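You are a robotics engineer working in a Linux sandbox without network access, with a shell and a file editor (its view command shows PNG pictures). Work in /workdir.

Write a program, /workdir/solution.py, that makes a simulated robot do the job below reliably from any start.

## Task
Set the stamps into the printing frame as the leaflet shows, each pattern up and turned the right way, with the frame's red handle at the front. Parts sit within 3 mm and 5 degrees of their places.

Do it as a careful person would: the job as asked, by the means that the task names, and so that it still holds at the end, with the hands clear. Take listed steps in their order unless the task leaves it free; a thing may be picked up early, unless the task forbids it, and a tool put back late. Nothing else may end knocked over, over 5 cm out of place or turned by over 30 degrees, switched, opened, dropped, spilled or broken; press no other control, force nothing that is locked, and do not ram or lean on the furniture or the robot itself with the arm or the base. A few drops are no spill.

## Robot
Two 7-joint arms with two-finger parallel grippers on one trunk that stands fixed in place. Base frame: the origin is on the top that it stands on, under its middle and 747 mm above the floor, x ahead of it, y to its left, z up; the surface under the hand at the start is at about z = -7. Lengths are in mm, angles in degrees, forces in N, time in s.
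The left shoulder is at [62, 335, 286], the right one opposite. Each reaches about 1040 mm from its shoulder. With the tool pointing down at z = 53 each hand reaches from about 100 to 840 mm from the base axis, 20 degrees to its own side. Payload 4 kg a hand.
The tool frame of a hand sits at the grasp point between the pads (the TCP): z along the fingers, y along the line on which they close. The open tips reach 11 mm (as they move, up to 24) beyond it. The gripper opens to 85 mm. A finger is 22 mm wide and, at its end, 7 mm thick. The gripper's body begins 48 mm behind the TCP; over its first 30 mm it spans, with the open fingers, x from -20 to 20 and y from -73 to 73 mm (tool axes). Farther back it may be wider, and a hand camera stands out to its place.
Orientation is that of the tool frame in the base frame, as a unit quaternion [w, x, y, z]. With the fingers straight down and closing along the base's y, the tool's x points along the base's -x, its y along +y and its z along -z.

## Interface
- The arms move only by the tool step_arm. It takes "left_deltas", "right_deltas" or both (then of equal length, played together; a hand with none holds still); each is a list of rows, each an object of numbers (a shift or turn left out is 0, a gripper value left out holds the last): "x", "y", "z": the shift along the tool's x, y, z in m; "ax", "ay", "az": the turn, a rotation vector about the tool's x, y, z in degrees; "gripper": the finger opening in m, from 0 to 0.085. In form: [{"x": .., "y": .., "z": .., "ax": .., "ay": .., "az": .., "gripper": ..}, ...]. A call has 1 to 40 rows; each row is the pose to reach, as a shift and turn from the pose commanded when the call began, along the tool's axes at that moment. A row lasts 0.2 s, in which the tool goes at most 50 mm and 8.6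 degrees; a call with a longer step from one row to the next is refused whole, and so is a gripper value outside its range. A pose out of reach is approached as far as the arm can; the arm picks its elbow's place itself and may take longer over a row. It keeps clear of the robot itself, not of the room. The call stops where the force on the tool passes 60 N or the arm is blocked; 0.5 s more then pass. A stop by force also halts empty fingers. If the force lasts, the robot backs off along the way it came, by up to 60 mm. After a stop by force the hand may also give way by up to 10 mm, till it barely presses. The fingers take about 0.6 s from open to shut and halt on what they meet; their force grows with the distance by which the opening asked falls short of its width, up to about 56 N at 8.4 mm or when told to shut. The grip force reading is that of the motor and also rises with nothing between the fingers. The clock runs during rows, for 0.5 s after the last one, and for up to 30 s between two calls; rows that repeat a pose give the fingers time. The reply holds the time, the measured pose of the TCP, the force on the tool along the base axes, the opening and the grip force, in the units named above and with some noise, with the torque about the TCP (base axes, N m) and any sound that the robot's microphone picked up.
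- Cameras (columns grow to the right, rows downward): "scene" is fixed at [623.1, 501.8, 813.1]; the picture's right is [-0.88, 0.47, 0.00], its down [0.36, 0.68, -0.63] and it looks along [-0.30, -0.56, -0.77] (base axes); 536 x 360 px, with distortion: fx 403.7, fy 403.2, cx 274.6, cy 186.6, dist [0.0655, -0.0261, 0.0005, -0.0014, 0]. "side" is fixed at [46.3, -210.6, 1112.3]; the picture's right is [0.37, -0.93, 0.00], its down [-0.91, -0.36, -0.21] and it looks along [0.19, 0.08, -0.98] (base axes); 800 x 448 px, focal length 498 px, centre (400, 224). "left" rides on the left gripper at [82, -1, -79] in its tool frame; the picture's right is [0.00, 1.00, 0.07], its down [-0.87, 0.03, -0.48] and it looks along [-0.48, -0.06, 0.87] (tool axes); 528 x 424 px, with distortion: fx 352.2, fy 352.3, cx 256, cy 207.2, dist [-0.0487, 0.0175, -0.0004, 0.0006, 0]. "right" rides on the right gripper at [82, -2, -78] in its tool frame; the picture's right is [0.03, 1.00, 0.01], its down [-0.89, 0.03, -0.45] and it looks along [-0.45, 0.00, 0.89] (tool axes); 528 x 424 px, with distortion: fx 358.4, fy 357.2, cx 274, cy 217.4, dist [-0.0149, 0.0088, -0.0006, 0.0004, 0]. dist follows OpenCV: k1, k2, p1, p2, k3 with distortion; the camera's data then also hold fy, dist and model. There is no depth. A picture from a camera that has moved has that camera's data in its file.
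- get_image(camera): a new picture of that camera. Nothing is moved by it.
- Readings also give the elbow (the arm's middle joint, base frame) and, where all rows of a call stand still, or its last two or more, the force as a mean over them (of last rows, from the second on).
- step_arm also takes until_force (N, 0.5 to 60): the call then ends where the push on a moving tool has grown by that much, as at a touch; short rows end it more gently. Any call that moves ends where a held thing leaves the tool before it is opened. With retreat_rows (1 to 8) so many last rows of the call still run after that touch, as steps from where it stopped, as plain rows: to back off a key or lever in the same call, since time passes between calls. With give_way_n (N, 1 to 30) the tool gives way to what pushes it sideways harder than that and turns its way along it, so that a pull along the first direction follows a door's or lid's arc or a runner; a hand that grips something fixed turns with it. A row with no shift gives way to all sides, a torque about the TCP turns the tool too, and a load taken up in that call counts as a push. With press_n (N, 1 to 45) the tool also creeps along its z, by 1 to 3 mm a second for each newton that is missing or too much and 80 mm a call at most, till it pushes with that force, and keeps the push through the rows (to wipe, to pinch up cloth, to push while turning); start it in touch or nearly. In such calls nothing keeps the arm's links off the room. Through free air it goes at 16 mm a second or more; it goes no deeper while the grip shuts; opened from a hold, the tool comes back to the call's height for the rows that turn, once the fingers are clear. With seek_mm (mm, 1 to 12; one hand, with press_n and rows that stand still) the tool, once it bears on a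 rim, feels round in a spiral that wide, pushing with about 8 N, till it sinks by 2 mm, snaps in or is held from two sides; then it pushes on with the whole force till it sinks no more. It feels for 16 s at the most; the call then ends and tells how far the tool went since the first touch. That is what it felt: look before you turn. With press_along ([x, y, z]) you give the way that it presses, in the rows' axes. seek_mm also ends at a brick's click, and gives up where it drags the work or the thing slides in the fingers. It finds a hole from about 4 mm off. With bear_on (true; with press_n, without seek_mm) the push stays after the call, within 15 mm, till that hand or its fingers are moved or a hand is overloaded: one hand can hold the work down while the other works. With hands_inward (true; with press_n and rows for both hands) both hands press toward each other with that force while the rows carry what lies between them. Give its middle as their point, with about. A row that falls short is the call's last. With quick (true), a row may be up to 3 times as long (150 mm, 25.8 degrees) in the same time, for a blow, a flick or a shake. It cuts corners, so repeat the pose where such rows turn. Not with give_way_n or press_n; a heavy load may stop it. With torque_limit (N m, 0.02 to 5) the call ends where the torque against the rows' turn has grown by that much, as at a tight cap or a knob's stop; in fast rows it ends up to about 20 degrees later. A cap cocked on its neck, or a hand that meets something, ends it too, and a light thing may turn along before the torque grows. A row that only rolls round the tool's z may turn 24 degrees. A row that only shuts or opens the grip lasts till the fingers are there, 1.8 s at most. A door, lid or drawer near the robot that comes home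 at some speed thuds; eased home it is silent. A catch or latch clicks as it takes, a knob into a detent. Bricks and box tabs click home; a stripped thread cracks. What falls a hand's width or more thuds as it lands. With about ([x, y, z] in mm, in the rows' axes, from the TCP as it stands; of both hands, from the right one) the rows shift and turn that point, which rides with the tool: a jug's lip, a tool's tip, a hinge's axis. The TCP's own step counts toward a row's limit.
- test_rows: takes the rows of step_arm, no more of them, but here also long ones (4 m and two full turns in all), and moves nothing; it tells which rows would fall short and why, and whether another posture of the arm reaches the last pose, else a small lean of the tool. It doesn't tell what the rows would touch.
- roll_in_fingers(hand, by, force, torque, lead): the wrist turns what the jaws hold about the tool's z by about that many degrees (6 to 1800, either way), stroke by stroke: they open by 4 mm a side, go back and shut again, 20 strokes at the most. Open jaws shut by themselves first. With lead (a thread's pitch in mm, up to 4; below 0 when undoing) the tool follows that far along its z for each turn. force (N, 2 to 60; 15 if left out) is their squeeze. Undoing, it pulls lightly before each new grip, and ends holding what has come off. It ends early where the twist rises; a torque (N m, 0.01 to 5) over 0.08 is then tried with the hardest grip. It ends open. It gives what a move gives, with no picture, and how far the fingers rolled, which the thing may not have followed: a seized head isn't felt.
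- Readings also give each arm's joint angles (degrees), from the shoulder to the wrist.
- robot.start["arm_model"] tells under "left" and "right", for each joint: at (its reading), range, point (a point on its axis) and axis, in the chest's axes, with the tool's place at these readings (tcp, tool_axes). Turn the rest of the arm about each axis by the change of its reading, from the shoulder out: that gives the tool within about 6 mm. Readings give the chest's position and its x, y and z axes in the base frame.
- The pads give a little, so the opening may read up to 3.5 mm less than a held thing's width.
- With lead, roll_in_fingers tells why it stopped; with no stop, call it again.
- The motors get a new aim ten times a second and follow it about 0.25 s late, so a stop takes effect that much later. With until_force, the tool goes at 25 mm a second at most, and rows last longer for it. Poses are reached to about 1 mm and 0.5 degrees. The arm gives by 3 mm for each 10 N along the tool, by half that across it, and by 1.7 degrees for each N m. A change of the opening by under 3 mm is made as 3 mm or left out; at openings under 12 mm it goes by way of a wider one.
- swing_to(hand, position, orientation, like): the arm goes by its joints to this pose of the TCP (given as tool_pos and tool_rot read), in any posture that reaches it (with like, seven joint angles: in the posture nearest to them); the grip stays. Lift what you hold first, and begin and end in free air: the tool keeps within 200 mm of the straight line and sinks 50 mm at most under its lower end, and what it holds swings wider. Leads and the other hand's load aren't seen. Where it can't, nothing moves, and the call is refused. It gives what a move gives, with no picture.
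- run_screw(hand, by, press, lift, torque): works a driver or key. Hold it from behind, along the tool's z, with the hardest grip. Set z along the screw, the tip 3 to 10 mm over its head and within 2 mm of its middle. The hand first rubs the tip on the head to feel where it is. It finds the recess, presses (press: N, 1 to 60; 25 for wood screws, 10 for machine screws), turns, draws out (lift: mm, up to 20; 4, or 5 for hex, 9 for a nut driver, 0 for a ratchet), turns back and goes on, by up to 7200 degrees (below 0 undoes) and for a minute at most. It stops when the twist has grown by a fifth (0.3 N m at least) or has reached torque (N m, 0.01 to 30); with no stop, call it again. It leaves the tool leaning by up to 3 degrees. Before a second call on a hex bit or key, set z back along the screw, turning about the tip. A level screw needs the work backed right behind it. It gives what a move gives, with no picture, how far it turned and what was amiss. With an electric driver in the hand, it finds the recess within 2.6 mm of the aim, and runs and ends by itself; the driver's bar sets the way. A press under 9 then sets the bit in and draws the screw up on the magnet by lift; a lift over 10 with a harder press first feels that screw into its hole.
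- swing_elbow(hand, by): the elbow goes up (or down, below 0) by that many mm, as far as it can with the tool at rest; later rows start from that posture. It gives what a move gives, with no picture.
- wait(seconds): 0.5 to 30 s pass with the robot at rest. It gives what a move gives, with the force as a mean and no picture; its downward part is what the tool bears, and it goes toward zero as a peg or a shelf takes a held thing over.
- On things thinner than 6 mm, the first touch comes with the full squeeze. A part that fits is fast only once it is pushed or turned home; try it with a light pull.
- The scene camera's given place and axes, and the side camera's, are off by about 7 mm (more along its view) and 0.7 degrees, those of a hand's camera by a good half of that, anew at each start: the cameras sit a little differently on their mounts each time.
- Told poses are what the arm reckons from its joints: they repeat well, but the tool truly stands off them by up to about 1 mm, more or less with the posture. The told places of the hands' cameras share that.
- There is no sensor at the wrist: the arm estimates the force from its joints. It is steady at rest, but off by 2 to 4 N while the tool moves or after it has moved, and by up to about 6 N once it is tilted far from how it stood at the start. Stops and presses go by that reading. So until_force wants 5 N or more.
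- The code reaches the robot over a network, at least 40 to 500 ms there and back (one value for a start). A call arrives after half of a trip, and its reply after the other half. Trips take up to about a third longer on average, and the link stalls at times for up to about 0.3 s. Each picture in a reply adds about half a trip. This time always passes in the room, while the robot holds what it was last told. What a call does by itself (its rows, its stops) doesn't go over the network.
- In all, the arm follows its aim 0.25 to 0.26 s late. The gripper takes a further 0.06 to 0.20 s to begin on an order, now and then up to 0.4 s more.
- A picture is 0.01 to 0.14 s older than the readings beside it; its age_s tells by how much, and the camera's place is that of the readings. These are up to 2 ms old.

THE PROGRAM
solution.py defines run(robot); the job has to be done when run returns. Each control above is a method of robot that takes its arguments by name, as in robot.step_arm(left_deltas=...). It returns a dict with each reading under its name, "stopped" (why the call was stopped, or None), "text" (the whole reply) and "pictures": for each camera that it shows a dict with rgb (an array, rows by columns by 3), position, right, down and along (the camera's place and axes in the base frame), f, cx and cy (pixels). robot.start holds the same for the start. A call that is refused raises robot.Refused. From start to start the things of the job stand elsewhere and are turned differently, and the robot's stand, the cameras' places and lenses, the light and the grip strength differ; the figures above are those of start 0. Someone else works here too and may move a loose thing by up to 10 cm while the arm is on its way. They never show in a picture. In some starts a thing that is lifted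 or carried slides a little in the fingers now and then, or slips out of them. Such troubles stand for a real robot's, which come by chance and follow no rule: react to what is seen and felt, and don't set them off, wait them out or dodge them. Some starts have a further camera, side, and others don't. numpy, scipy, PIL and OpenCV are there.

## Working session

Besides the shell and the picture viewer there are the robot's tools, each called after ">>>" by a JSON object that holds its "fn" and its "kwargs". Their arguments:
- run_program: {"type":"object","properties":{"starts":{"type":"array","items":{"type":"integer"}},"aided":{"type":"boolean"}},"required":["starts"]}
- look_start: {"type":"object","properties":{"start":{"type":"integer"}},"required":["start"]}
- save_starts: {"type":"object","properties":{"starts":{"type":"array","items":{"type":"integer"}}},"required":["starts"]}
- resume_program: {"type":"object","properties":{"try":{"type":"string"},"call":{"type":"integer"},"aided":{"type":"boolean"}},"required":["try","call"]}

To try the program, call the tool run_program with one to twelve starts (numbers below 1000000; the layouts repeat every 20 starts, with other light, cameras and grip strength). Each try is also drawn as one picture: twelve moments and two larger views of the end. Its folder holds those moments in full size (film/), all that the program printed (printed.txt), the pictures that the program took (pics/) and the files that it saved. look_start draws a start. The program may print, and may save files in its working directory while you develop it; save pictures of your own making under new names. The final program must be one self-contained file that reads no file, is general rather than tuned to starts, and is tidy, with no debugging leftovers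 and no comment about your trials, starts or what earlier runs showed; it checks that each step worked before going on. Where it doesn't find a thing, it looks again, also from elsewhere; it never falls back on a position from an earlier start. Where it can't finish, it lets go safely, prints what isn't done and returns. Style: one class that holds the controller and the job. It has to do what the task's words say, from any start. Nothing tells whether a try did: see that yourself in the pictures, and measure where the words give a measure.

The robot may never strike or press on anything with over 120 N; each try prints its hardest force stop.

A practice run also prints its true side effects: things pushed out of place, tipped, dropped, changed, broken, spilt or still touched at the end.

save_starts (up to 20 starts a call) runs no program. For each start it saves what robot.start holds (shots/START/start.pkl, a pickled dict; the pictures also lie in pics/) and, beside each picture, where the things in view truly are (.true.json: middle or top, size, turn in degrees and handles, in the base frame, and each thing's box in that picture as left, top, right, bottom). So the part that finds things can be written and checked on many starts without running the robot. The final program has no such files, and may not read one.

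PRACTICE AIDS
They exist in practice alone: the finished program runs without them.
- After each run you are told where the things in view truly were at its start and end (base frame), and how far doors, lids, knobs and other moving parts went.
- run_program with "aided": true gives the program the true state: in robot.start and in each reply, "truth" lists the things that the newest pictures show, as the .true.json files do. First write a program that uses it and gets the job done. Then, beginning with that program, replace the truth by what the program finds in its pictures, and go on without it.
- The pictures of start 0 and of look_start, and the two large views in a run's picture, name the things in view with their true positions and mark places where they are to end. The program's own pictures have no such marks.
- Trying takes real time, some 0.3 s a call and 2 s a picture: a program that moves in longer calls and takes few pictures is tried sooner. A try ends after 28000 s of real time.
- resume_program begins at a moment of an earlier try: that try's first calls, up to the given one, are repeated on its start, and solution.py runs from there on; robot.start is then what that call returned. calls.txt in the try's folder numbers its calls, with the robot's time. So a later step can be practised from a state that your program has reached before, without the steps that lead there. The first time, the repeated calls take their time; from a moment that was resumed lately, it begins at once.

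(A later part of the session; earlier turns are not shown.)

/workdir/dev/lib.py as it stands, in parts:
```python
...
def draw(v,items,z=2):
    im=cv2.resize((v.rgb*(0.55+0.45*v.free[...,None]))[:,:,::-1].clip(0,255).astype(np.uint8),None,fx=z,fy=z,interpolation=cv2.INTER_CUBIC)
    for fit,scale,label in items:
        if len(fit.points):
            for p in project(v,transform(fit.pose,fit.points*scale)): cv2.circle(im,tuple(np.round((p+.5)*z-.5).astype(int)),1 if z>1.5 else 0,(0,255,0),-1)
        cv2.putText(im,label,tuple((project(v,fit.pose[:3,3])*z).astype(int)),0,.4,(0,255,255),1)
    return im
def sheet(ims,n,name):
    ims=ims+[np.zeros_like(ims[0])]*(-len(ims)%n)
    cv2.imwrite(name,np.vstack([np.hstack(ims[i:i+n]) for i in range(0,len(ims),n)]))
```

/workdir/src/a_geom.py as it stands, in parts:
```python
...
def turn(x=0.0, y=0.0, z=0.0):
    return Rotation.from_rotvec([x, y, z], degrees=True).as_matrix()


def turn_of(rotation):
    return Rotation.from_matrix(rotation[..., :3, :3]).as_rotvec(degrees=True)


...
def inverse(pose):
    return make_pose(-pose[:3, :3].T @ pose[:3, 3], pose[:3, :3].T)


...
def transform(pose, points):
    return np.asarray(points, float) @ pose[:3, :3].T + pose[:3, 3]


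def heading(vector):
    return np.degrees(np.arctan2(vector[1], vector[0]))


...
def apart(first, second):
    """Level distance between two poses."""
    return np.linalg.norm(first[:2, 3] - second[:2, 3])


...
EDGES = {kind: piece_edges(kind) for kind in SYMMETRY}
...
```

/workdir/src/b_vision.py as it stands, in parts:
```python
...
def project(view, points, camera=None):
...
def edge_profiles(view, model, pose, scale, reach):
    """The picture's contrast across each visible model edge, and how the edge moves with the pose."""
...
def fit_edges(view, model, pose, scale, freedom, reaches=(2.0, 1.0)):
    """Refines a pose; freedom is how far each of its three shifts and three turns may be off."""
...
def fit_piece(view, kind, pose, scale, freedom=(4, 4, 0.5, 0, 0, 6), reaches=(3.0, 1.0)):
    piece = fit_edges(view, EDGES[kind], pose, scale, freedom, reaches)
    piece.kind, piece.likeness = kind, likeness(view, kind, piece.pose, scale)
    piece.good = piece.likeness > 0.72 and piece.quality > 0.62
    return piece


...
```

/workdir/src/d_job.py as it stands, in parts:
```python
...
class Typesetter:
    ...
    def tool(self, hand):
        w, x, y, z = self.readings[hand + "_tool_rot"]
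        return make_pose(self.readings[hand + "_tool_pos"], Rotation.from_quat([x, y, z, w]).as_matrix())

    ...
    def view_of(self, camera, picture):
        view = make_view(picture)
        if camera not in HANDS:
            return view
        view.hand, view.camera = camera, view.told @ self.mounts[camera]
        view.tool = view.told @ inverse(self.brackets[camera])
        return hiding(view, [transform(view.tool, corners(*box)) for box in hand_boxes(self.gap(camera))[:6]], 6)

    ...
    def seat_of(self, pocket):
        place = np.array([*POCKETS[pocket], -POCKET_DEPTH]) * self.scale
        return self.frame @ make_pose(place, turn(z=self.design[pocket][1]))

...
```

```bash
cd /workdir && tail -n +118 runs/009_start0/log.txt | grep -v UNREACH | grep -E "until_force': 8|grip|GRIP|frame|SEAT|INSERT|ASIDE|PICK" | sed -e 's/ el \[[^]]*\]//' -e 's/j7 [-0-9.]*//' -e "s/{'until_force': 8}//" -e 's/array//' -e 's/  */ /g' | cut -c1-200
```

```text
 play t=137 right 7 (424.2 -43.7 40.8 | 86.9 tilt 1.6) err [ 0.7 -0.66 7.56 0.06 -0.03 0.1 ] F [0.5, 0.1, -0.3] gap 34.4 stopped in row 5 (right hand): the force on the tool changed by as much as was 
 grip q 0.97 l 0.93 [-0.06 0.02 -0.05 0.06 0.08 0.07]
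 frame ('q 0.91 n 492', ([-0.08, 0.53, 0.34, 0. , -0. , -0.11]))
 play t=147 right 7 (424.7 -43.8 41.2 | 86.7 tilt 1.7) err [ 0.09 0.07 8.07 0.07 -0.04 0.2 ] F [-0.1, -1.5, -0.8] gap 34.4 stopped in row 6 (right hand): the force on the tool changed by as much as wa
 grip q 0.99 l 0.93 [-0.01 0.02 -0.02 0.03 -0.02 0.04]
 frame ('q 0.90 n 485', ([-0.07, -0.37, -0.08, 0.01, -0. , 0.01]))
 play t=155 right 6 (424.3 -43.6 41.2 | 86.7 tilt 1.7) err [ 0.26 -0.45 7.63 0.01 0.09 -0.34] F [-0.4, -0.8, -1.4] gap 34.4 stopped in row 5 (right hand): the force on the tool changed by as much as w
 grip q 0.99 l 0.93 [ 0. 0.01 0. 0.02 -0.01 0.02]
 frame ('q 0.90 n 485', ([ 0.01, 0.05, -0.12, -0.01, 0.03, 0.02]))
 play t=167 right 7 (424.4 -43.6 41.1 | 86.7 tilt 1.7) err [ 0.1 -0.35 2.05 -0.5 0.11 0.31] F [-1.2, -1.7, 2.0] gap 34.4 
INSERT 2 held False
SEAT 2 q 0.90 l 0.96 [-0.9 0.13 0.09 0.47 -0.18 0.32]
PICK chevron
 grip q 0.97 l 0.87 [-0.87 -0.3 -0.15 0.04 1.16 0.04]
 frame ('q 0.88 n 377', ([-0.35, 0.04, 0.17, 0.02, -0.08, -0.06]))
 play t=196 right 6 (422.4 -81.8 41.7 | 86.8 tilt 1.2) err [ 0.33 -0.14 8.28 0.06 -0.34 0.09] F [0.2, -0.5, -0.6] gap 34.4 stopped in row 5 (right hand): the force on the tool changed by as much as wa
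 grip q 0.97 l 0.87 [-0.04 -0. -0.03 0.01 0.07 0.02]
 frame ('q 0.89 n 398', ([ 0.08, -0.31, 0.09, 0.02, 0. , 0.02]))
 play t=206 right 7 (422.0 -81.8 41.9 | 86.8 tilt 1.2) err [-0.15 -0.5 1.84 -0.25 -0.06 0.1 ] F [-0.7, -1.7, 3.5] gap 34.4 
INSERT 3 held False
SEAT 3 q 0.81 l 0.95 [ 0.19 0.08 -0.57 -0.2 0.36 -0.03]
PICK chevron
 grip q 1.00 l 0.87 [-0.08 -0.3 -0.23 0.01 1.1 0.02]
 frame ('q 0.90 n 312', ([-0.22, -0.11, -0.36, -0.05, -0.04, 0.05]))
 play t=236 right 6 (419.9 -120.7 41.5 | 86.9 tilt 1.1) err [ 0.26 -0.53 2.06 0. 0.25 -0.15] F [0.9, -1.2, 2.5] gap 34.4 
INSERT 4 held False
SEAT 4 q 0.79 l 0.96 [ 0.25 -0.36 0.18 -0.25 0.02 -0.02]
PICK chevron
 grip q 0.99 l 0.92 [ 1.31 0.31 0.07 -0.04 -1.24 0.02]
 frame ('q 0.97 n 289', ([ 0.76, 0.53, 0.17, 0.04, -0.1 , -0.08]))
 play t=266 right 6 (428.8 33.2 41.2 | 86.8 tilt 1.1) err [ 0.3 -0.74 2.27 0.19 -0.25 -0.48] F [-1.0, -1.0, 1.5] gap 34.4 
INSERT 0 held False
SEAT 0 q 0.80 l 0.96 [ 0.13 0.56 -0.36 0.29 -0.73 -0.21]
PICK chevron
 grip q 0.97 l 0.92 [ 0.08 0.3 0.41 0.03 -1.28 -0.03]
 frame ('q 0.95 n 388', ([-0.49, -0.05, 0.14, -0.04, 0.09, 0.06]))
 play t=307 right 6 (426.6 -5.9 41.1 | 86.9 tilt 1.2) err [ 0.67 -0.5 2.19 -0.25 0.13 -0.18] F [-0.5, -2.1, 3.3] gap 34.4 
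INSERT 1 held False
SEATBAD 1 q 0.66 l 0.95 [ 1.92 0.7 -0.78 0.67 -4.46 0.7 ]
PICK bar
 grip q 1.00 l 0.89 [-2.05 -0.3 -0.7 0.07 1.37 0.11]
 frame ('q 0.97 n 454', ([ 0.09, 0.33, -0.37, -0.1 , 0.04, 0.01]))
 play t=333 right 6 (374.3 -1.3 41.8 | 86.8 tilt 1.4) err [-0.62 0.29 8.57 0.42 0.11 0.19] F [0.1, -1.6, -0.6] gap 34.4 stopped in row 5 (right hand): the force on the tool changed by as much as was a
 grip q 1.00 l 0.89 [-0.07 0.01 -0.08 0.02 0. 0.04]
 frame ('q 0.96 n 447', ([ 0.01, -0.27, 0.02, 0.04, 0.02, -0.03]))
 play t=345 right 7 (374.1 -1.2 41.9 | 86.7 tilt 1.4) err [ 0.34 -0.98 1.76 -0.24 0.19 -0.14] F [-0.8, -4.3, 5.0] gap 34.4 
INSERT 6 held False
SEAT 6 q 0.91 l 0.94 [-0.3 0.61 0.05 1.13 -0.16 0.04]
PICK bar
 grip q 1.00 l 0.86 [-1.05 -0.31 -0.73 0.04 1.33 0.11]
 frame ('q 0.90 n 369', ([-0.18, -0.1 , 0.17, -0.01, -0.06, 0.04]))
 play t=378 right 7 (369.8 -78.8 42.0 | 86.8 tilt 1.3) err [-0.27 -0.45 1.55 -0.39 0.22 -0.06] F [-0.8, -1.7, 2.9] gap 34.4 
INSERT 8 held False
SEAT 8 q 0.91 l 0.94 [-0.61 0.15 -0.19 0.85 0.46 0.07]
PICK dot
 grip q 0.92 l 0.91 [-1.16 -0.31 -0.17 0.06 1.17 0.05]
 frame ('q 0.92 n 392', ([ 0.09, 0.22, -0.02, -0.04, 0.02, -0.03]))
 play t=406 right 7 (372.1 -40.3 41.4 | 86.9 tilt 1.1) err [ 0.14 -0.36 2.16 -0.33 0.11 -0.02] F [-2.5, -5.0, 4.1] gap 34.4 
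INSERT 7 held False
SEATBAD 7 q 0.79 l 0.95 [ 1.46 0.97 0.71 2.22 -5.36 0.43]
PICK cross
 grip q 0.90 l 0.88 [-1.97 -0.32 -0.37 0.08 1.54 0.05]
 frame ('q 0.88 n 281', ([-0.44, -0.44, -0.14, 0.04, -0.09, 0.01]))
 play t=433 right 7 (367.5 -116.0 41.7 | 86.9 tilt 1.4) err [ 0.29 0.44 8.44 0.19 -0.16 0.06] F [-0.2, -0.9, 0.6] gap 34.4 stopped in row 6 (right hand): the force on the tool changed by as much as wa
 grip q 0.90 l 0.88 [-0.12 0.01 -0.13 0.04 0.08 0.04]
 frame ('q 0.88 n 286', ([ 0.18, 0.17, -0.13, -0.01, 0. , 0. ]))
 play t=445 right 6 (367.7 -116.1 41.7 | 86.8 tilt 1.5) err [-0.36 -0.45 1.63 -0.12 0.13 -0.23] F [-0.2, -2.3, 3.7] gap 34.4 
INSERT 9 held False
SEATBAD 9 q 0.76 l 0.96 [ 1. 0.47 1.47 1.71 -5.32 0.27]
PICK cross
 grip q 0.90 l 0.92 [-1.47 -0.29 -0.18 0.03 1.83 0. ]
 frame ('q 0.98 n 277', ([ 0.72, 0.21, 0.58, 0.03, -0.16, -0.08]))
 play t=475 right 7 (376.2 36.0 41.4 | 86.8 tilt 1.6) err [ 0.29 -0.41 2.2 0.07 -0.02 -0.08] F [-0.1, -1.8, 4.2] gap 34.4 
INSERT 5 held False
SEATBAD 5 q 0.85 l 0.95 [ 3.57 0.65 -1.02 0.88 -8.16 0.48]
PICK bar
 grip q 0.96 l 0.86 [-0.43 1.02 -0.88 0.88 -0.08 0.04]
 frame ('q 0.96 n 197', ([ 0.09, 0.23, -0.55, -0.02, 0.31, 0.04]))
 play t=505 right 7 (323.5 38.7 41.9 | 86.8 tilt 0.9) err [ 0.5 -0.14 8.31 0.07 0.16 -0.17] F [1.0, -0.5, -2.5] gap 34.4 stopped in row 5 (right hand): the force on the tool changed by as much as was 
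 grip q 0.97 l 0.86 [-0.04 -0.01 0.03 0.05 -0.02 0.02]
 frame ('q 0.94 n 189', ([ 0.18, 0.01, 0.06, -0.02, 0.05, 0.03]))
 play t=517 right 7 (323.4 38.5 42.0 | 86.8 tilt 1.0) err [ 0.29 0.22 2.3 -0.36 -0.15 0.07] F [0.0, -2.3, 3.0] gap 34.4 
INSERT 10 held False
SEAT 10 q 0.80 l 0.96 [ 0.21 0.28 -0.55 -1.15 -0.09 0.49]
PICK diamond
 grip q 0.97 l 0.92 [-1.09 -0.27 0.18 0.03 1.28 0.01]
 frame ('q 0.95 n 217', ([-1.13, 0.06, 0.2 , -0.09, -0.07, -0.04]))
 play t=548 right 6 (319.7 -37.2 41.1 | 86.9 tilt 1.3) err [-0.17 -0.78 7.95 0.01 0.01 -0.26] F [-0.6, 0.0, -1.9] gap 34.4 stopped in row 5 (right hand): the force on the tool changed by as much as wa
 grip q 0.99 l 0.92 [-0.07 0. -0.05 0.02 0.06 0.02]
 frame ('q 0.96 n 218', ([-0.03, -0.01, 0.18, -0.03, 0.03, -0. ]))
 play t=560 right 7 (319.7 -37.2 41.4 | 86.8 tilt 1.4) err [ 0.73 0.38 8.69 -0.17 -0.08 0.08] F [0.6, -0.3, -0.1] gap 34.4 stopped in row 5 (right hand): the force on the tool changed by as much as wa
 grip q 0.99 l 0.92 [-0.01 0.01 0.01 0. 0.02 0. ]
 frame ('q 0.93 n 210', ([ 0.07, 0.14, -0.14, 0.05, -0.01, -0.01]))
 play t=568 right 6 (319.8 -37.2 41.2 | 86.8 tilt 1.4) err [-0.49 0.84 8.68 0.24 0.36 0.18] F [-0.9, -0.9, 0.1] gap 34.4 stopped in row 5 (right hand): the force on the tool changed by as much as was 
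 grip q 0.99 l 0.92 [-0. 0.01 -0.01 0.01 -0.1 0.01]
 frame ('q 0.96 n 218', ([ 0.15, -0.18, -0.06, -0.05, -0.01, 0.01]))
 play t=574 right 7 (319.6 -37.3 41.2 | 86.8 tilt 1.3) err [-0.13 -0.57 7.68 0.09 0.08 0.18] F [0.1, -1.5, -2.2] gap 34.4 stopped in row 6 (right hand): the force on the tool changed by as much as was
 grip q 0.99 l 0.92 [-0.01 0.01 -0. 0.01 0. 0.01]
 frame ('q 0.94 n 214', ([-0.17, 0.03, -0.07, 0. , -0.03, -0.03]))
 play t=587 right 7 (319.7 -37.1 41.1 | 86.8 tilt 1.3) err [-0.48 -0.58 2.16 -0.21 0.1 -0.19] F [1.3, -1.1, -0.1] gap 34.4 stopped in row 7 (right hand): the force on the tool changed by as much as wa
INSERT 12 held False
SEAT 12 q 0.89 l 0.96 [-0.63 -0.29 0.14 0.49 -0.36 -0.02]
PICK bar
 grip q 0.93 l 0.83 [-0.44 0.98 0.47 0.68 -0.1 0.05]
 frame ('q 0.93 n 174', ([-0.7 , -0.12, 0.13, 0.08, -0.12, 0.03]))
 play t=624 right 6 (315.2 -113.0 41.0 | 86.8 tilt 0.6) err [-0.26 0.51 8.78 0.17 -0.13 -0.14] F [-0.4, -0.9, -0.8] gap 34.4 stopped in row 5 (right hand): the force on the tool changed by as much as 
 grip q 0.92 l 0.82 [-0.07 -0.06 0.06 -0.07 -0.05 0.04]
 frame ('q 0.91 n 172', ([ 0.09, -0.13, 0.01, 0.03, -0.05, 0.02]))
 play t=630 right 7 (314.9 -113.1 41.0 | 86.8 tilt 0.5) err [ 0.46 0.81 9. 0.2 -0.14 -0.04] F [1.3, -0.8, -1.3] gap 34.4 stopped in row 5 (right hand): the force on the tool changed by as much as was 
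 grip q 0.92 l 0.82 [ 0.02 -0.03 0.04 -0.02 -0.04 0.03]
 frame ('q 0.91 n 170', ([ 0.05, 0.03, 0.05, 0.02, -0.02, 0.03]))
 play t=642 right 6 (315.0 -113.2 41.0 | 86.8 tilt 0.5) err [-0.39 -0.5 7.58 0.25 -0.08 0.11] F [0.6, -0.5, -0.9] gap 34.4 stopped in row 5 (right hand): the force on the tool changed by as much as wa
 grip q 0.92 l 0.82 [ 0.01 -0.01 0.01 -0. -0.03 0.02]
 frame ('q 0.92 n 173', ([-0.14, -0.22, 0.06, 0.05, -0.01, -0.01]))
 play t=654 right 7 (314.7 -113.0 41.0 | 86.8 tilt 0.5) err [-0.03 -0.47 1.57 -0.06 0.01 0.22] F [0.3, -1.1, 0.2] gap 34.4 stopped in row 7 (right hand): the force on the tool changed by as much as wa
INSERT 14 held False
SEAT 14 q 0.87 l 0.97 [-0.1 0.75 0.02 0.16 0.13 -0.05]
PICK chevron
 grip q 0.97 l 0.89 [ 0.08 -2.09 -0.13 -1.77 0.01 0.16]
 frame ('q 0.94 n 200', ([ 0.53, 0.11, -0.37, -0.09, 0.15, -0.15]))
 play t=680 right 7 (322.0 5.7 42.9 | 86.6 tilt 10.3) err [ 0.34 0.71 9.13 -0.27 0.06 0.15] F [-0.4, -1.1, -0.7] gap 34.4 stopped in row 5 (right hand): the force on the tool changed by as much as was
 grip q 0.96 l 0.89 [-0. -0.17 -0.12 -0.11 -0.03 0.14]
 frame ('q 0.97 n 193', ([ 0.08, 0.34, 0.06, -0.01, 0.04, -0. ]))
 play t=692 right 6 (322.3 5.7 43.1 | 86.5 tilt 10.1) err [-0.53 0.52 8.71 0.14 -0.09 0.06] F [-0.4, -2.0, -1.0] gap 34.4 stopped in row 5 (right hand): the force on the tool changed by as much as was
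 grip q 0.97 l 0.89 [ 0.01 -0.01 -0.01 0.05 -0.02 0.14]
 frame ('q 0.98 n 196', ([ 0.05, -0.17, -0.07, -0.01, 0.01, -0.02]))
 play t=698 right 7 (322.2 5.7 43.0 | 86.3 tilt 10.2) err [ 0.1 0.02 8.76 0.26 0.09 -0.21] F [0.2, -1.8, 0.0] gap 34.4 stopped in row 5 (right hand): the force on the tool changed by as much as was as
 grip q 0.95 l 0.89 [ 0.01 -0.02 0.01 -0.02 -0.05 0.11]
 frame ('q 0.96 n 192', ([-0.04, 0.12, 0.02, -0. , -0. , 0.04]))
 play t=709 right 7 (322.3 5.7 43.1 | 86.2 tilt 10.1) err [ 0.09 -0.28 8.24 0.16 0.12 -0.15] F [-0.1, -1.9, -0.6] gap 34.4 stopped in row 6 (right hand): the force on the tool changed by as much as wa
 grip q 0.95 l 0.89 [ 0.02 -0.04 -0.07 0.08 -0.04 0.11]
 frame ('q 0.97 n 195', ([ 0.22, 0. , 0.13, 0.01, -0.02, -0.01]))
 play t=717 right 6 (322.3 5.6 43.2 | 86.1 tilt 10.2) err [-0.03 -0.06 8.37 0.33 0.15 -0.2 ] F [0.3, -1.9, -0.2] gap 34.4 stopped in row 5 (right hand): the force on the tool changed by as much as was
INSERTFAIL 11 held True
ASIDE
 play t=724 right 9 (331.4 116.8 27.6 | 86.5 tilt 10.2) err [-0.49 0.93 2.4 0.15 -0.13 -0.08] F [-0.8, -1.9, 3.3] gap 34.4 
PICK chevron
 grip q 1.00 l 0.93 [ 0.16 -1.68 -0.17 -1.61 0.05 0.17]
 frame ('q 0.97 n 176', ([-0.22, -0.15, -0.15, -0.2 , -0.04, 0.06]))
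 play t=744 right 6 (321.8 1.7 41.4 | 86.6 tilt 1.6) err [-0.7 0.93 9.51 -0.02 0.14 -0.04] F [0.6, -0.5, -1.1] gap 34.4 stopped in row 5 (right hand): the force on the tool changed by as much as was a
 grip q 1.00 l 0.93 [ 0. -0.09 -0.08 -0.07 0. 0.12]
 frame ('q 0.98 n 176', ([ 0.25, 0.21, 0.23, -0.03, -0.06, -0.03]))
 play t=756 right 7 (322.0 1.5 41.7 | 86.5 tilt 1.6) err [ 0.16 -0.72 2. 0.05 0.04 0.03] F [-1.1, -4.1, 3.6] gap 34.4 
INSERT 11 held False
SEAT 11 q 0.82 l 0.96 [ 0.63 -0.61 -1.26 -1.49 -1.88 0.36]
PICK chevron
 grip q 1.00 l 0.87 [ 0.14 -1.81 -0.43 -1.26 0.1 0.25]
 frame ('q 0.85 n 115', ([-0.01, 0.08, -0.25, 0.12, 0.01, 0.05]))
 play t=809 left 6 (317.8 -75.0 41.7 | 86.6 tilt 1.2) err [ 0.01 -0.18 2.04 -0.27 -0.04 -0.23] F [-2.9, -1.0, 4.0] gap 34.4 
INSERT 13 held False
SEAT 13 q 0.73 l 0.97 [ 1.14 -0.94 -0.83 -1.86 -2.31 0.46]
PICK strip
 grip q 1.00 l 0.90 [-0.8 -0.22 0.05 0.1 0.09 0.2 ]
 frame ('q 1.00 n 89', ([ 1.02, 0.58, 0.17, 0.09, 0.11, -0.11]))
 play t=838 left 6 (277.6 -37.0 42.4 | -93.5 tilt 0.1) err [-0.2 -0.1 1.33 0.16 -0.04 -0.1 ] F [-1.4, 1.6, 4.4] gap 15.2 
INSERT 16 held False
SEAT 16 q 0.85 l 0.95 [-0.25 0.84 -1.86 1.53 0.48 -0.16]
PICK strip
 grip q 1.00 l 0.88 [-1.08 -0.34 0.53 -0.08 0.34 0.07]
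 frame ('q 0.98 n 84', ([-1.08, -1.29, -0.3 , -0.06, -0.09, 0.08]))
 play t=881 right 6 (467.7 -45.0 41.5 | 86.7 tilt 0.3) err [-0.18 -0.12 5.45 0.71 -0.16 0.26] F [0.2, -2.2, -1.3] gap 15.2 stopped in row 6 (right hand): the force on the tool changed by as much as wa
 grip q 1.00 l 0.88 [ 0.41 -0.07 0.11 -0.08 -1.65 0.04]
 frame ('q 1.00 n 80', ([ 0.2 , 0.01, -0.06, -0.02, -0.07, 0.05]))
 play t=893 right 6 (467.7 -44.5 41.2 | 86.7 tilt 1.5) err [ 0.3 0.49 5.97 0.49 -0.3 -0.07] F [-0.2, -1.6, -0.3] gap 15.2 stopped in row 6 (right hand): the force on the tool changed by as much as was
 grip q 1.00 l 0.88 [ 0.4 -0.02 0.18 -0.04 -1.63 0.01]
 frame ('q 1.00 n 78', ([-0.38, -0.04, 0.04, -0.01, -0.06, -0.05]))
 play t=905 right 7 (467.7 -43.6 41.0 | 86.7 tilt 3.2) err [0.59 0.11 5.58 0.82 0.33 0.14] F [0.0, -1.1, -1.1] gap 15.2 stopped in row 7 (right hand): the force on the tool changed by as much as was a
 grip q 1.00 l 0.89 [ 0.35 0.01 0.23 -0.06 -1.5 -0.06]
 frame ('q 1.00 n 79', ([ 0.25, 0.02, 0.07, 0.04, -0.01, 0.08]))
 play t=918 right 7 (467.8 -43.2 40.9 | 86.8 tilt 4.7) err [-0.07 -0.81 5.82 0.54 0.12 0.17] F [0.2, -2.4, 1.1] gap 15.2 stopped in row 7 (right hand): the force on the tool changed by as much as was 
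 grip q 1.00 l 0.89 [ 0.33 -0.02 0.14 -0.06 -1.52 0.03]
 frame ('q 0.99 n 80', ([-0.22, -0.03, -0.11, 0.03, 0.04, -0.04]))
 play t=930 right 7 (467.8 -42.5 40.6 | 86.8 tilt 6.2) err [ 0.22 -0.18 5.48 0.56 -0.11 0.17] F [0.2, -1.9, -2.5] gap 15.2 stopped in row 7 (right hand): the force on the tool changed by as much as wa
INSERTFAIL 15 held True
ASIDE
 play t=939 right 8 (400.6 -192.5 25.4 | 176.9 tilt 6.0) err [ 0.69 -0.34 3.34 0.44 -0.71 0.35] F [0.3, -2.1, 3.5] gap 15.2 
PICK strip
 grip q 1.00 l 0.88 [-0.63 -0.37 -0.01 -0.07 0.32 0.12]
 frame ('q 0.97 n 78', ([ 0.16, 0.1 , 0.06, 0.01, -0.02, -0.03]))
 play t=966 right 7 (467.6 -45.3 42.1 | 86.7 tilt 0.1) err [-0.14 -0.87 1.5 -0.43 -0.07 -0.03] F [-0.8, -4.0, 4.1] gap 15.2 
INSERT 15 held False
SEAT 15 q 1.00 l 0.96 [ 0.82 -0.35 -1.58 -0.18 -0.25 -0.01]
```

```bash
cd /workdir && sed -n '118,128p;140,152p' runs/009_start0/log.txt | sed -e 's/ el \[[^]]*\]//' -e 's/  */ /g'| cut -c1-200; tail -32 runs/009_start0/log.txt | sed -e 's/ el \[[^]]*\]//' -e 's/  */ /g'| cut -c1-200
```

```text
 play t=129 right 3 (424.2 -43.7 53.0 | 86.9 tilt 1.6) err [ 0.6 -0.86 0.31 0.06 -0.03 0.19] F [0.5, 0.1, -1.2] gap 34.4 j7 88.8 
 play t=130 right 1 (424.2 -43.7 53.0 | 86.9 tilt 1.6) err [-0. 0.74 -0.69 0.06 -0.03 0.19] F [0.7, -0.2, -0.9] gap 34.4 j7 88.6 
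 play t=131 right 1 (424.2 -43.7 53.0 | 86.9 tilt 1.6) err [-0.3 0.24 0.21 0.06 -0.03 0.19] F [0.2, -0.1, -0.5] gap 34.4 j7 88.7 
 play t=132 right 1 (424.2 -43.7 53.0 | 86.9 tilt 1.6) err [ 0.1 -0.26 0.11 -0.33 0.23 -0.3 ] F [0.6, 0.4, -1.2] gap 34.4 j7 87.8 
 play t=133 right 1 (424.2 -43.7 53.0 | 86.9 tilt 1.6) err [ 0.2 -0.16 0.41 0.06 -0.02 -0.14] F [0.9, 0.3, -1.3] gap 34.4 j7 88.6 
 play t=134 right 1 (424.2 -43.7 53.0 | 86.9 tilt 1.6) err [-0.5 0.44 0.01 0.06 -0.19 0.1 ] F [0.4, 0.4, -0.6] gap 34.4 j7 88.6 
 play t=135 right 1 (424.2 -43.7 53.0 | 86.9 tilt 1.6) err [ 0.6 0.04 -0.09 0.06 -0.03 0.1 ] F [0.2, 0.1, -0.7] gap 34.4 j7 88.7 
 play t=137 right 7 (424.2 -43.7 40.8 | 86.9 tilt 1.6) err [ 0.7 -0.66 7.56 0.06 -0.03 0.1 ] F [0.5, 0.1, -0.3] gap 34.4 j7 89.2 {'until_force': 8} stopped in row 5 (right hand): the force on the tool
 play t=138 right 2 (424.2 -43.7 84.2 | 86.9 tilt 1.6) err [-0.7 1.04 0.54 0.14 -0.11 0.1 ] F [1.9, -1.3, -2.5] gap 34.4 j7 86.3 
 play t=139 right 1 (424.2 -43.7 84.2 | 86.9 tilt 1.6) err [ 0.3 -0.56 0.24 -0.34 0.07 -0.38] F [1.3, -1.0, -2.0] gap 34.4 j7 85.6 
 look 16 right
 grip q 0.99 l 0.93 [-0.01 0.02 -0.02 0.03 -0.02 0.04]
 frame ('q 0.90 n 485', array([-0.07, -0.37, -0.08, 0.01, -0. , 0.01]))
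 play t=151 right 3 (424.3 -43.6 53.3 | 86.7 tilt 1.7) err [ 0.26 -0.05 -0.73 0.01 0.08 0.23] F [0.1, -0.7, -2.0] gap 34.4 j7 89.7 
 play t=152 right 1 (424.3 -43.6 53.3 | 86.7 tilt 1.7) err [0.36 0.05 0.57 0.01 0.08 0.23] F [0.3, -0.8, -2.2] gap 34.4 j7 89.6 
 play t=153 right 1 (424.3 -43.6 53.3 | 86.7 tilt 1.7) err [-0.04 -0.05 -0.53 0.01 0.08 0.23] F [0.3, -0.7, -2.2] gap 34.4 j7 89.7 
 play t=155 right 6 (424.3 -43.6 41.2 | 86.7 tilt 1.7) err [ 0.26 -0.45 7.63 0.01 0.09 -0.34] F [-0.4, -0.8, -1.4] gap 34.4 j7 89.7 {'until_force': 8} stopped in row 5 (right hand): the force on the t
 play t=156 right 2 (424.3 -43.6 84.2 | 86.7 tilt 1.7) err [-0.94 0.75 0.67 -0.17 -0.56 0.22] F [0.7, -0.8, -1.5] gap 34.4 j7 87.2 
 play t=157 right 1 (424.3 -43.6 84.2 | 86.7 tilt 1.7) err [ 0.26 0.15 -0.83 -0.23 0.33 -0.17] F [-0.1, -0.7, -2.5] gap 34.4 j7 87.1 
 look 18 right
 grip q 0.99 l 0.93 [ 0. 0.01 0. 0.02 -0.01 0.02]
 frame ('q 0.90 n 485', array([ 0.01, 0.05, -0.12, -0.01, 0.03, 0.02]))
 play t=159 right 3 (424.4 -43.6 53.2 | 86.7 tilt 1.7) err [-0.2 -0.35 -0.2 0.24 0.18 -0.09] F [-0.1, -0.5, -1.0] gap 34.4 j7 90.4 
 play t=160 right 1 (424.4 -43.6 53.2 | 86.7 tilt 1.7) err [-0.4 -0.25 0.3 0.06 -0.31 -0.1 ] F [0.5, -0.3, -1.2] gap 34.4 j7 90.1 
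 UNREACH right 27 (403.7 -192.4 28.7 | -3.0 tilt 0.0) right hand would fall short: row 26, 27 (row 26: joint 6, 7 at its end (1 is at the shoulder); short by 1.0 mm and 80.0 degrees; another posture o
 UNREACH right 27 (403.7 -192.4 28.7 | -3.0 tilt 0.0) right hand would fall short: row 26, 27 (row 26: joint 6, 7 at its end (1 is at the shoulder); short by 1.0 mm and 80.0 degrees; another posture o
 UNREACH right 31 (403.7 -192.4 28.7 | -3.0 tilt 0.0) right hand would fall short: row 28, 29, 30, 31 (row 28: joint 6, 7 at its end (1 is at the shoulder); short by 0.0 mm and 76.0 degrees; another p
 UNREACH right 31 (403.7 -192.4 28.7 | -3.0 tilt 0.0) right hand would fall short: row 28, 29, 30, 31 (row 28: joint 6, 7 at its end (1 is at the shoulder); short by 2.0 mm and 65.0 degrees; another p
 NOROUTE right (403.7 -192.4 85.7 | -3.0 tilt 0.0) 6.3s
 plan ('strip', '(403.7 -192.4 -5.6 | 177.0 tilt 0.0)', 'right', 'pocket', 15, 'cost 4', 'spare 16', '(0.0 0.0 34.3 | 0.0 tilt 0.0)') 0.1s
 play t=946 right 1 (403.7 -192.4 85.7 | 177.0 tilt 0.0) err [ 0.92 -0.23 -0.34 0.11 -0.12 -0.01] F [-0.2, 0.6, -1.5] gap 30.7 j7 116.0 
 look 101 right
 plan ('strip', '(403.9 -193.1 -6.2 | 177.4 tilt 0.0)', 'right', 'pocket', 15, 'cost 5', 'spare 16', '(0.0 0.0 34.3 | 0.0 tilt 0.0)') 0.1s
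 play t=948 right 2 (403.9 -193.1 45.7 | 177.4 tilt 0.0) err [-0.58 0.55 0.31 0.01 0.23 -0.18] F [0.1, 0.6, -1.8] gap 30.7 j7 111.5 
 play t=950 right 4 (403.9 -193.1 28.1 | 177.4 tilt 0.0) err [-0.18 -0.55 -0.71 0.01 0.23 -0.18] F [-0.8, -0.4, -0.9] gap 30.7 j7 109.2 {'until_force': 12} 
 play t=951 right 2 (403.7 -193.7 27.4 | 177.3 tilt 0.2) err [ 0. 0.1 1.1 -0. -0.11 -0. ] F [-0.4, -1.1, 1.3] gap 15.2 j7 109.2 
 play t=953 right 3 (403.9 -193.1 85.7 | 177.4 tilt 0.0) err [ 0.62 -0.05 -0.34 0.11 -0. -0.06] F [0.6, -0.8, -1.4] gap 15.2 j7 116.3 
PICK strip
 play t=956 right 13 (467.9 -45.6 85.7 | 86.9 tilt 0.2) err [-1.66 0.88 -1.14 0.12 -0.1 0.39] F [0.1, -0.8, -1.5] gap 15.2 j7 36.8 
 look 102 right
 grip q 1.00 l 0.88 [-0.63 -0.37 -0.01 -0.07 0.32 0.12]
 frame ('q 0.97 n 78', array([ 0.16, 0.1 , 0.06, 0.01, -0.02, -0.03]))
 play t=958 right 3 (467.6 -45.3 54.2 | 86.7 tilt 0.1) err [ 0.36 -0.27 0.15 -0.19 -0.15 0.06] F [-0.8, -0.9, -0.5] gap 15.2 j7 35.8 
 play t=959 right 1 (467.6 -45.3 54.2 | 86.7 tilt 0.1) err [ 0.16 -0.07 0.35 -0.01 0.33 -0.43] F [-0.6, -0.3, -1.6] gap 15.2 j7 35.9 
 play t=960 right 1 (467.6 -45.3 54.2 | 86.7 tilt 0.1) err [-0.24 -0.17 0.65 -0.19 -0.15 0.06] F [0.0, -0.9, -1.0] gap 15.2 j7 35.7 
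 play t=961 right 1 (467.6 -45.3 54.2 | 86.7 tilt 0.1) err [-0.14 0.03 -0.95 -0.19 -0.15 0.06] F [0.5, -0.6, -1.2] gap 15.2 j7 35.7 
 play t=962 right 1 (467.6 -45.3 54.2 | 86.7 tilt 0.1) err [ 0.06 -0.47 0.25 0.47 -0.01 0.06] F [0.2, -0.5, -1.1] gap 15.2 j7 36.3 
 play t=963 right 1 (467.6 -45.3 54.2 | 86.7 tilt 0.1) err [ 0.76 0.83 -0.15 -0.01 0.33 0.14] F [-0.1, -0.3, -0.6] gap 15.2 j7 36.2 
 play t=964 right 1 (467.6 -45.3 54.2 | 86.7 tilt 0.1) err [-0.24 -0.07 0.85 -0.19 -0.15 0.06] F [-0.6, -0.7, -1.1] gap 15.2 j7 35.7 
 play t=966 right 7 (467.6 -45.3 42.1 | 86.7 tilt 0.1) err [-0.14 -0.87 1.5 -0.43 -0.07 -0.03] F [-0.8, -4.0, 4.1] gap 15.2 j7 35.2 {'until_force': 8} 
 play t=968 right 2 (467.5 -46.2 43.6 | 86.7 tilt 0.3) err [-0.1 0. 0. 0. 0. 0. ] F [-0.3, -1.2, 0.0] gap 24.1 j7 35.2 
 play t=969 right 3 (467.4 -46.2 85.7 | 86.7 tilt 0.3) err [-0.1 -0.2 -2.34 0.48 -0.34 -0.08] F [-0.7, -1.7, -1.4] gap 24.1 j7 36.6 
INSERT 15 held False
 look 103 right
SEAT 15 q 1.00 l 0.96 [ 0.82 -0.35 -1.58 -0.18 -0.25 -0.01]
 play t=975 right 20 (85.3 -618.9 415.8 | -33.3 tilt 0.0) err [ 1.62 -0.1 2.2 0.16 0.55 -0.06] F [1.7, -0.1, -0.6] gap 24.1 j7 45.4 
```

```bash
cd /workdir && cat >> dev/lib.py <<'EOF'
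def load(run,n):
    o=pickle.load(open(glob.glob(f'/workdir/runs/{run:03d}_*/v{n:03d}.pkl')[0],'rb'))
    job=Typesetter.__new__(Typesetter); job.__dict__.update(o['state'])
    pic={**o['pic'],'rgb':cv2.imdecode(o['pic']['rgb'],1)}
    return job,job.view_of(o['camera'],pic)
def count(run): return len(glob.glob(f'/workdir/runs/{run:03d}_*/v*.pkl'))
def dd(m): return np.r_[m[:3,3],turn_of(m)]
EOF
cat > dev/t11.py <<'EOF'
from lib import *
ims=[]
for n in (15,19,21,36,37,102):
    job,v=load(9,n)
    if job.held:
        kind=job.held.kind; pose=v.tool@inverse(job.held.grip); pose[:3,:3]=turn(z=heading(pose[:,0]))
    else:
        p=min(range(17),key=lambda p:apart(job.seat_of(p),v.tool)); kind=job.design[p][0]; pose=job.seat_of(p)
    f=fit_piece(v,kind,pose,job.scale,(3,3,3,0,0,1)); print(n,kind,f.quality,dd(inverse(pose)@f.pose))
    z=4; im=draw(v,[(f,job.scale,'')],z); c=(project(v,transform(f.pose,[0,0,18]))*z).astype(int)
    ims.append((im[c[1]-300:c[1]+300,c[0]-280:c[0]+280]*1.8).clip(0,255).astype(np.uint8))
sheet(ims,3,'tmp/a.png')
EOF
python dev/t11.py
```

```text
15 diamond 0.8625 [-0.46 -0.35  0.68  0.    0.    0.45]
19 diamond 0.897196261682243 [-0.98 -0.04  0.13  0.   -0.    0.17]
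21 chevron 0.8860759493670886 [-0.74 -0.24 -0.27 -0.    0.   -0.04]
36 cross 0.2857142857142857 [-0.29 -2.39 -1.35  0.    0.    0.1 ]
37 bar 0.9896907216494846 [-1.36 -0.3  -0.3   0.    0.    0.26]
102 strip 1.0 [-0.46 -0.24  0.02 -0.    0.    0.12]
```

View /workdir/tmp/a.png

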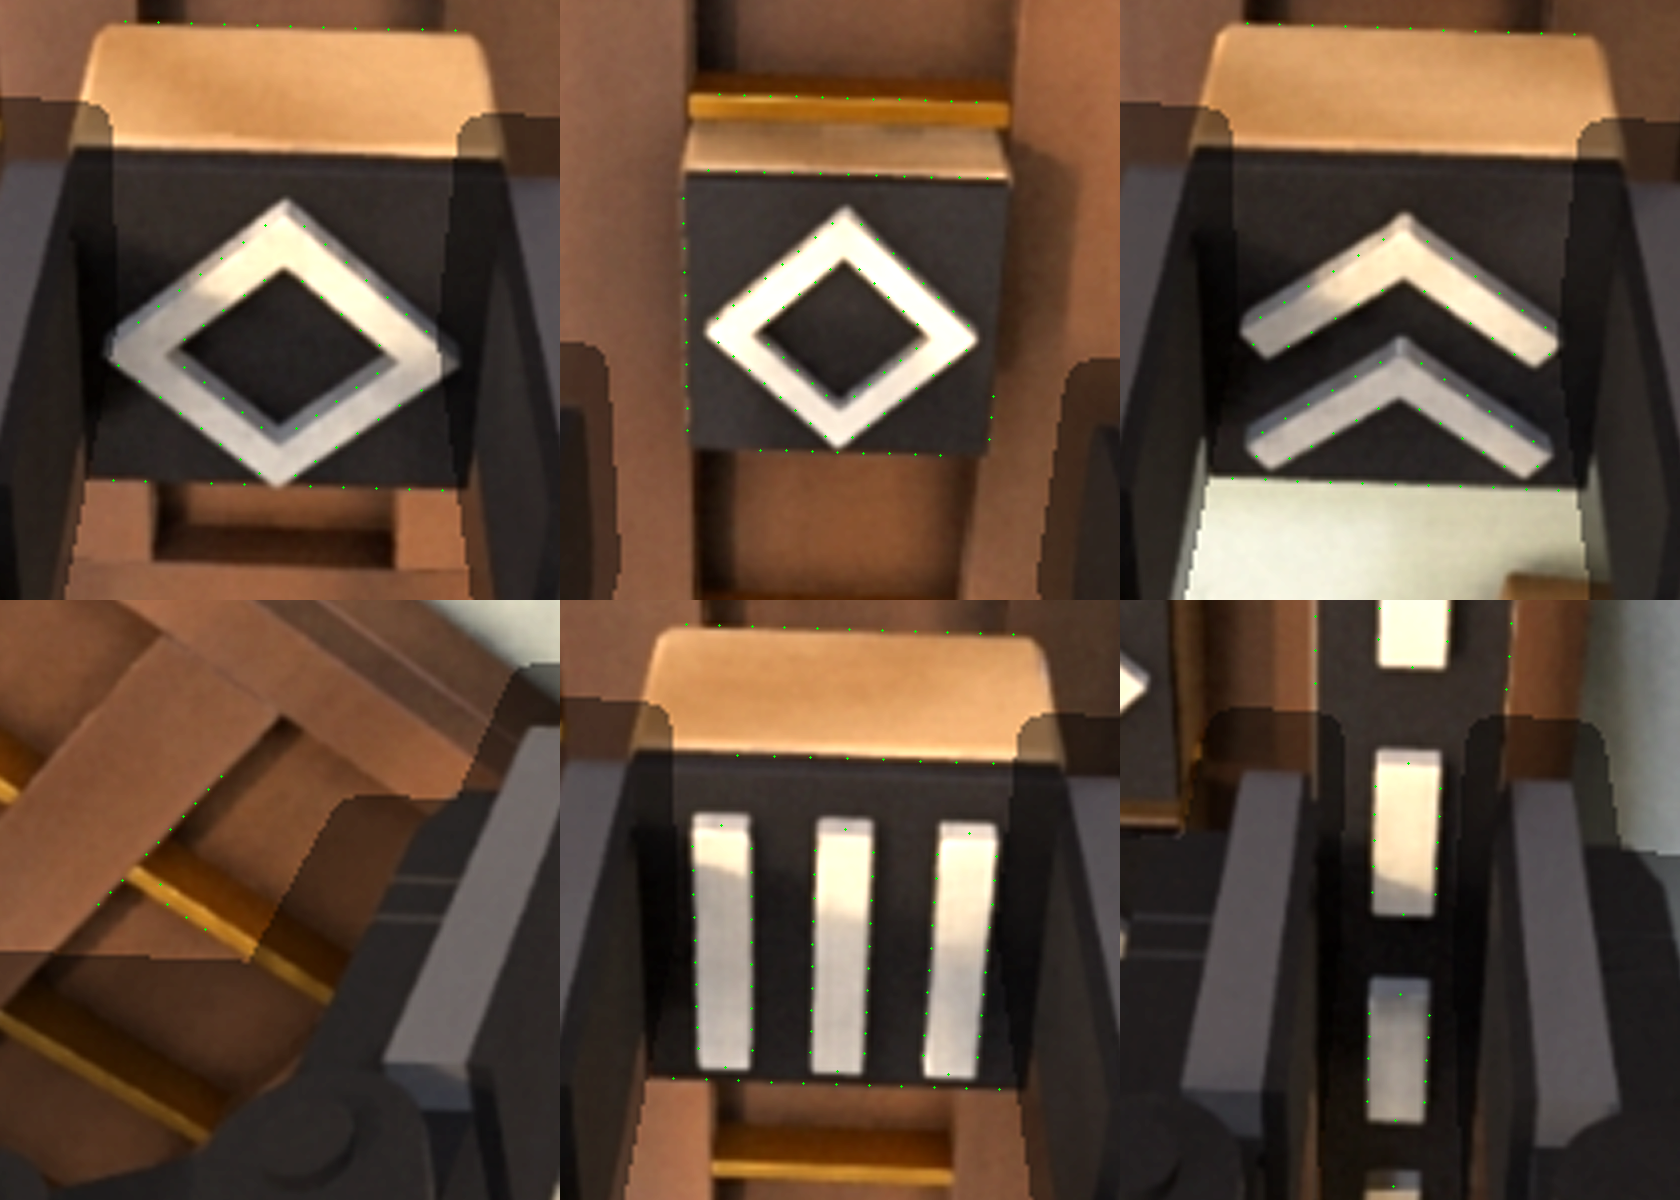

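```bash
cd /workdir && cat > dev/t12.py <<'EOF'
from lib import *
from collections import defaultdict
G=defaultdict(list)
def resid(v,model,pose,scale):
    s=edge_profiles(v,model,pose,scale,1.2)
    if s is None: return
    b,a,c=s.contrast[:,:-2],s.contrast[:,1:-1],s.contrast[:,2:]
    ridge=(a>b)&(a>=c); fr=np.where(ridge,(c-b)/np.maximum(2*(2*a-b-c),1e-6),0)
    pl=(np.arange(1,2*s.half)-s.half+fr)/2
    m=ridge*a*np.exp(-pl**2/30); k=m.argmax(1); i=np.arange(len(k))
    for row,r,st,sl in zip(s.model,pl[i,k],s.strength[i,k+1]*ridge[i,k],s.slope):
        n=np.array([row[4],-row[3]])
        if st>.4: yield row,r,sl[:2]@n,sl[2],n
for run in map(int,sys.argv[1:]):
  prev=False
  for n in range(14,count(run)+1):
    job,v=load(run,n); held=job.held is not None; first=held and not prev; prev=held
    if first: items=[(job.held.kind,v.tool@inverse(job.held.grip))]
    elif not held: items=[(p.kind,p.pose) for p in job.loose if apart(p.pose,v.tool)<15]
    else: continue
    for kind,pose in items:
        E=EDGES[kind]; M=E[(E[:,2]>25)]; M=M.copy(); M[:,8]*=3
        f=fit_edges(v,M,pose,job.scale,(3,3,.02,0,0,1))
        for row,r,a,b,nn in resid(v,E,f.pose,job.scale):
            G[('held' if held else 'hover',kind=='strip',round(row[2],1),int(row[6]),abs(b/a)>.25)].append((r/a,b/a))
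        if held: print(n,kind,dd(inverse(pose)@f.pose),dd(inverse(pose)@fit_piece(v,kind,pose,job.scale,(3,3,3,4,4,1)).pose))
for k in sorted(G):
    d=np.array(G[k]); print(*k,len(d),'out %.2f sd %.2f slope %.2f'%(np.median(d[:,0]),1.5*np.median(np.abs(d[:,0]-np.median(d[:,0]))),np.median(d[:,1])))
EOF
python dev/t12.py 9
```

```text
15 diamond [-1.14 -0.35  0.    0.    0.    0.27] [-1.1  -0.13  0.38  0.51  1.53  0.2 ]
21 chevron [-0.58 -0.32  0.    0.   -0.    0.16] [-0.88 -0.31 -0.15  0.04  1.16  0.1 ]
26 chevron [ 0.26 -0.31  0.    0.   -0.    0.09] [-0.08 -0.39 -0.24 -0.19  1.11  0.14]
29 chevron [ 1.12  0.34  0.   -0.   -0.   -0.03] [ 1.31  0.27  0.08 -0.2  -1.24 -0.03]
34 chevron [ 0.18  0.33  0.    0.   -0.   -0.03] [ 0.07  0.43  0.42  0.39 -1.27  0.06]
37 bar [-1.36 -0.32 -0.    0.    0.    0.18] [-2.03 -0.24 -0.7   0.22  1.33  0.16]
42 bar [-0.41 -0.31 -0.    0.    0.    0.2 ] [-1.05 -0.33 -0.73  0.    1.33  0.22]
45 dot [-1.02 -0.34  0.    0.    0.    0.08] [-1.19 -0.19 -0.2   0.34  1.21  0.08]
48 cross [-1.58 -0.36 -0.    0.   -0.    0.1 ] [-1.95 -0.1  -0.35  0.59  1.53  0.03]
53 cross [-1.08 -0.31  0.   -0.    0.   -0.01] [-1.47 -0.29 -0.18  0.03  1.82  0.  ]
58 bar [-0.61  0.07  0.    0.   -0.    0.21] [-0.42  0.96 -0.81  0.89 -0.27  0.04]
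63 diamond [-1.07 -0.32  0.    0.    0.    0.02] [-1.1  -0.27  0.18  0.04  1.28  0.  ]
71 bar [-0.4   1.37  0.    0.   -0.    0.13] [-0.35  0.95  0.5   0.69 -0.46 -0.11]
77 chevron [ 0.27 -1.68  0.   -0.    0.    0.03] [ 0.37 -2.21 -0.22 -1.89 -0.74  1.11]
83 chevron [ 0.29 -1.17  0.   -0.    0.    0.14] [ 0.35 -1.76 -0.25 -1.68 -0.39  0.74]
89 chevron [ 0.26 -1.2   0.   -0.    0.    0.36] [ 0.24 -1.87 -0.5  -1.34 -0.11  0.8 ]
92 strip [-0.76 -0.29  0.    0.    0.    0.21] [-0.79  0.22  0.08  1.18  0.09  0.19]
96 strip [-1.04 -0.28  0.    0.    0.    0.09] [-1.08 -0.91  0.56 -1.48  0.35  0.08]
102 strip [-0.47 -0.31  0.    0.    0.    0.12] [-0.64 -0.86  0.01 -1.27  0.35  0.12]
held False 1.0 1 True 176 out -0.11 sd 0.15 slope -0.58
held False 21.5 1 True 144 out 0.68 sd 0.13 slope -0.71
held False 23.5 -1 True 169 out -0.22 sd 0.14 slope 1.09
held False 25.7 -1 False 127 out -0.11 sd 0.09 slope 0.05
held False 25.7 -1 True 312 out 0.00 sd 0.08 slope 0.78
held False 25.7 1 False 52 out -0.11 sd 0.08 slope -0.07
held False 25.7 1 True 311 out -0.19 sd 0.37 slope -0.73
held True 23.5 -1 False 190 out 0.01 sd 0.12 slope 0.08
held True 25.7 -1 False 195 out -0.02 sd 0.03 slope 0.04
held True 25.7 -1 True 16 out 0.04 sd 0.13 slope 0.87
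held True 25.7 1 False 3 out -0.05 sd 0.22 slope -0.18
held True 25.7 1 True 16 out -0.22 sd 0.46 slope -0.96
```

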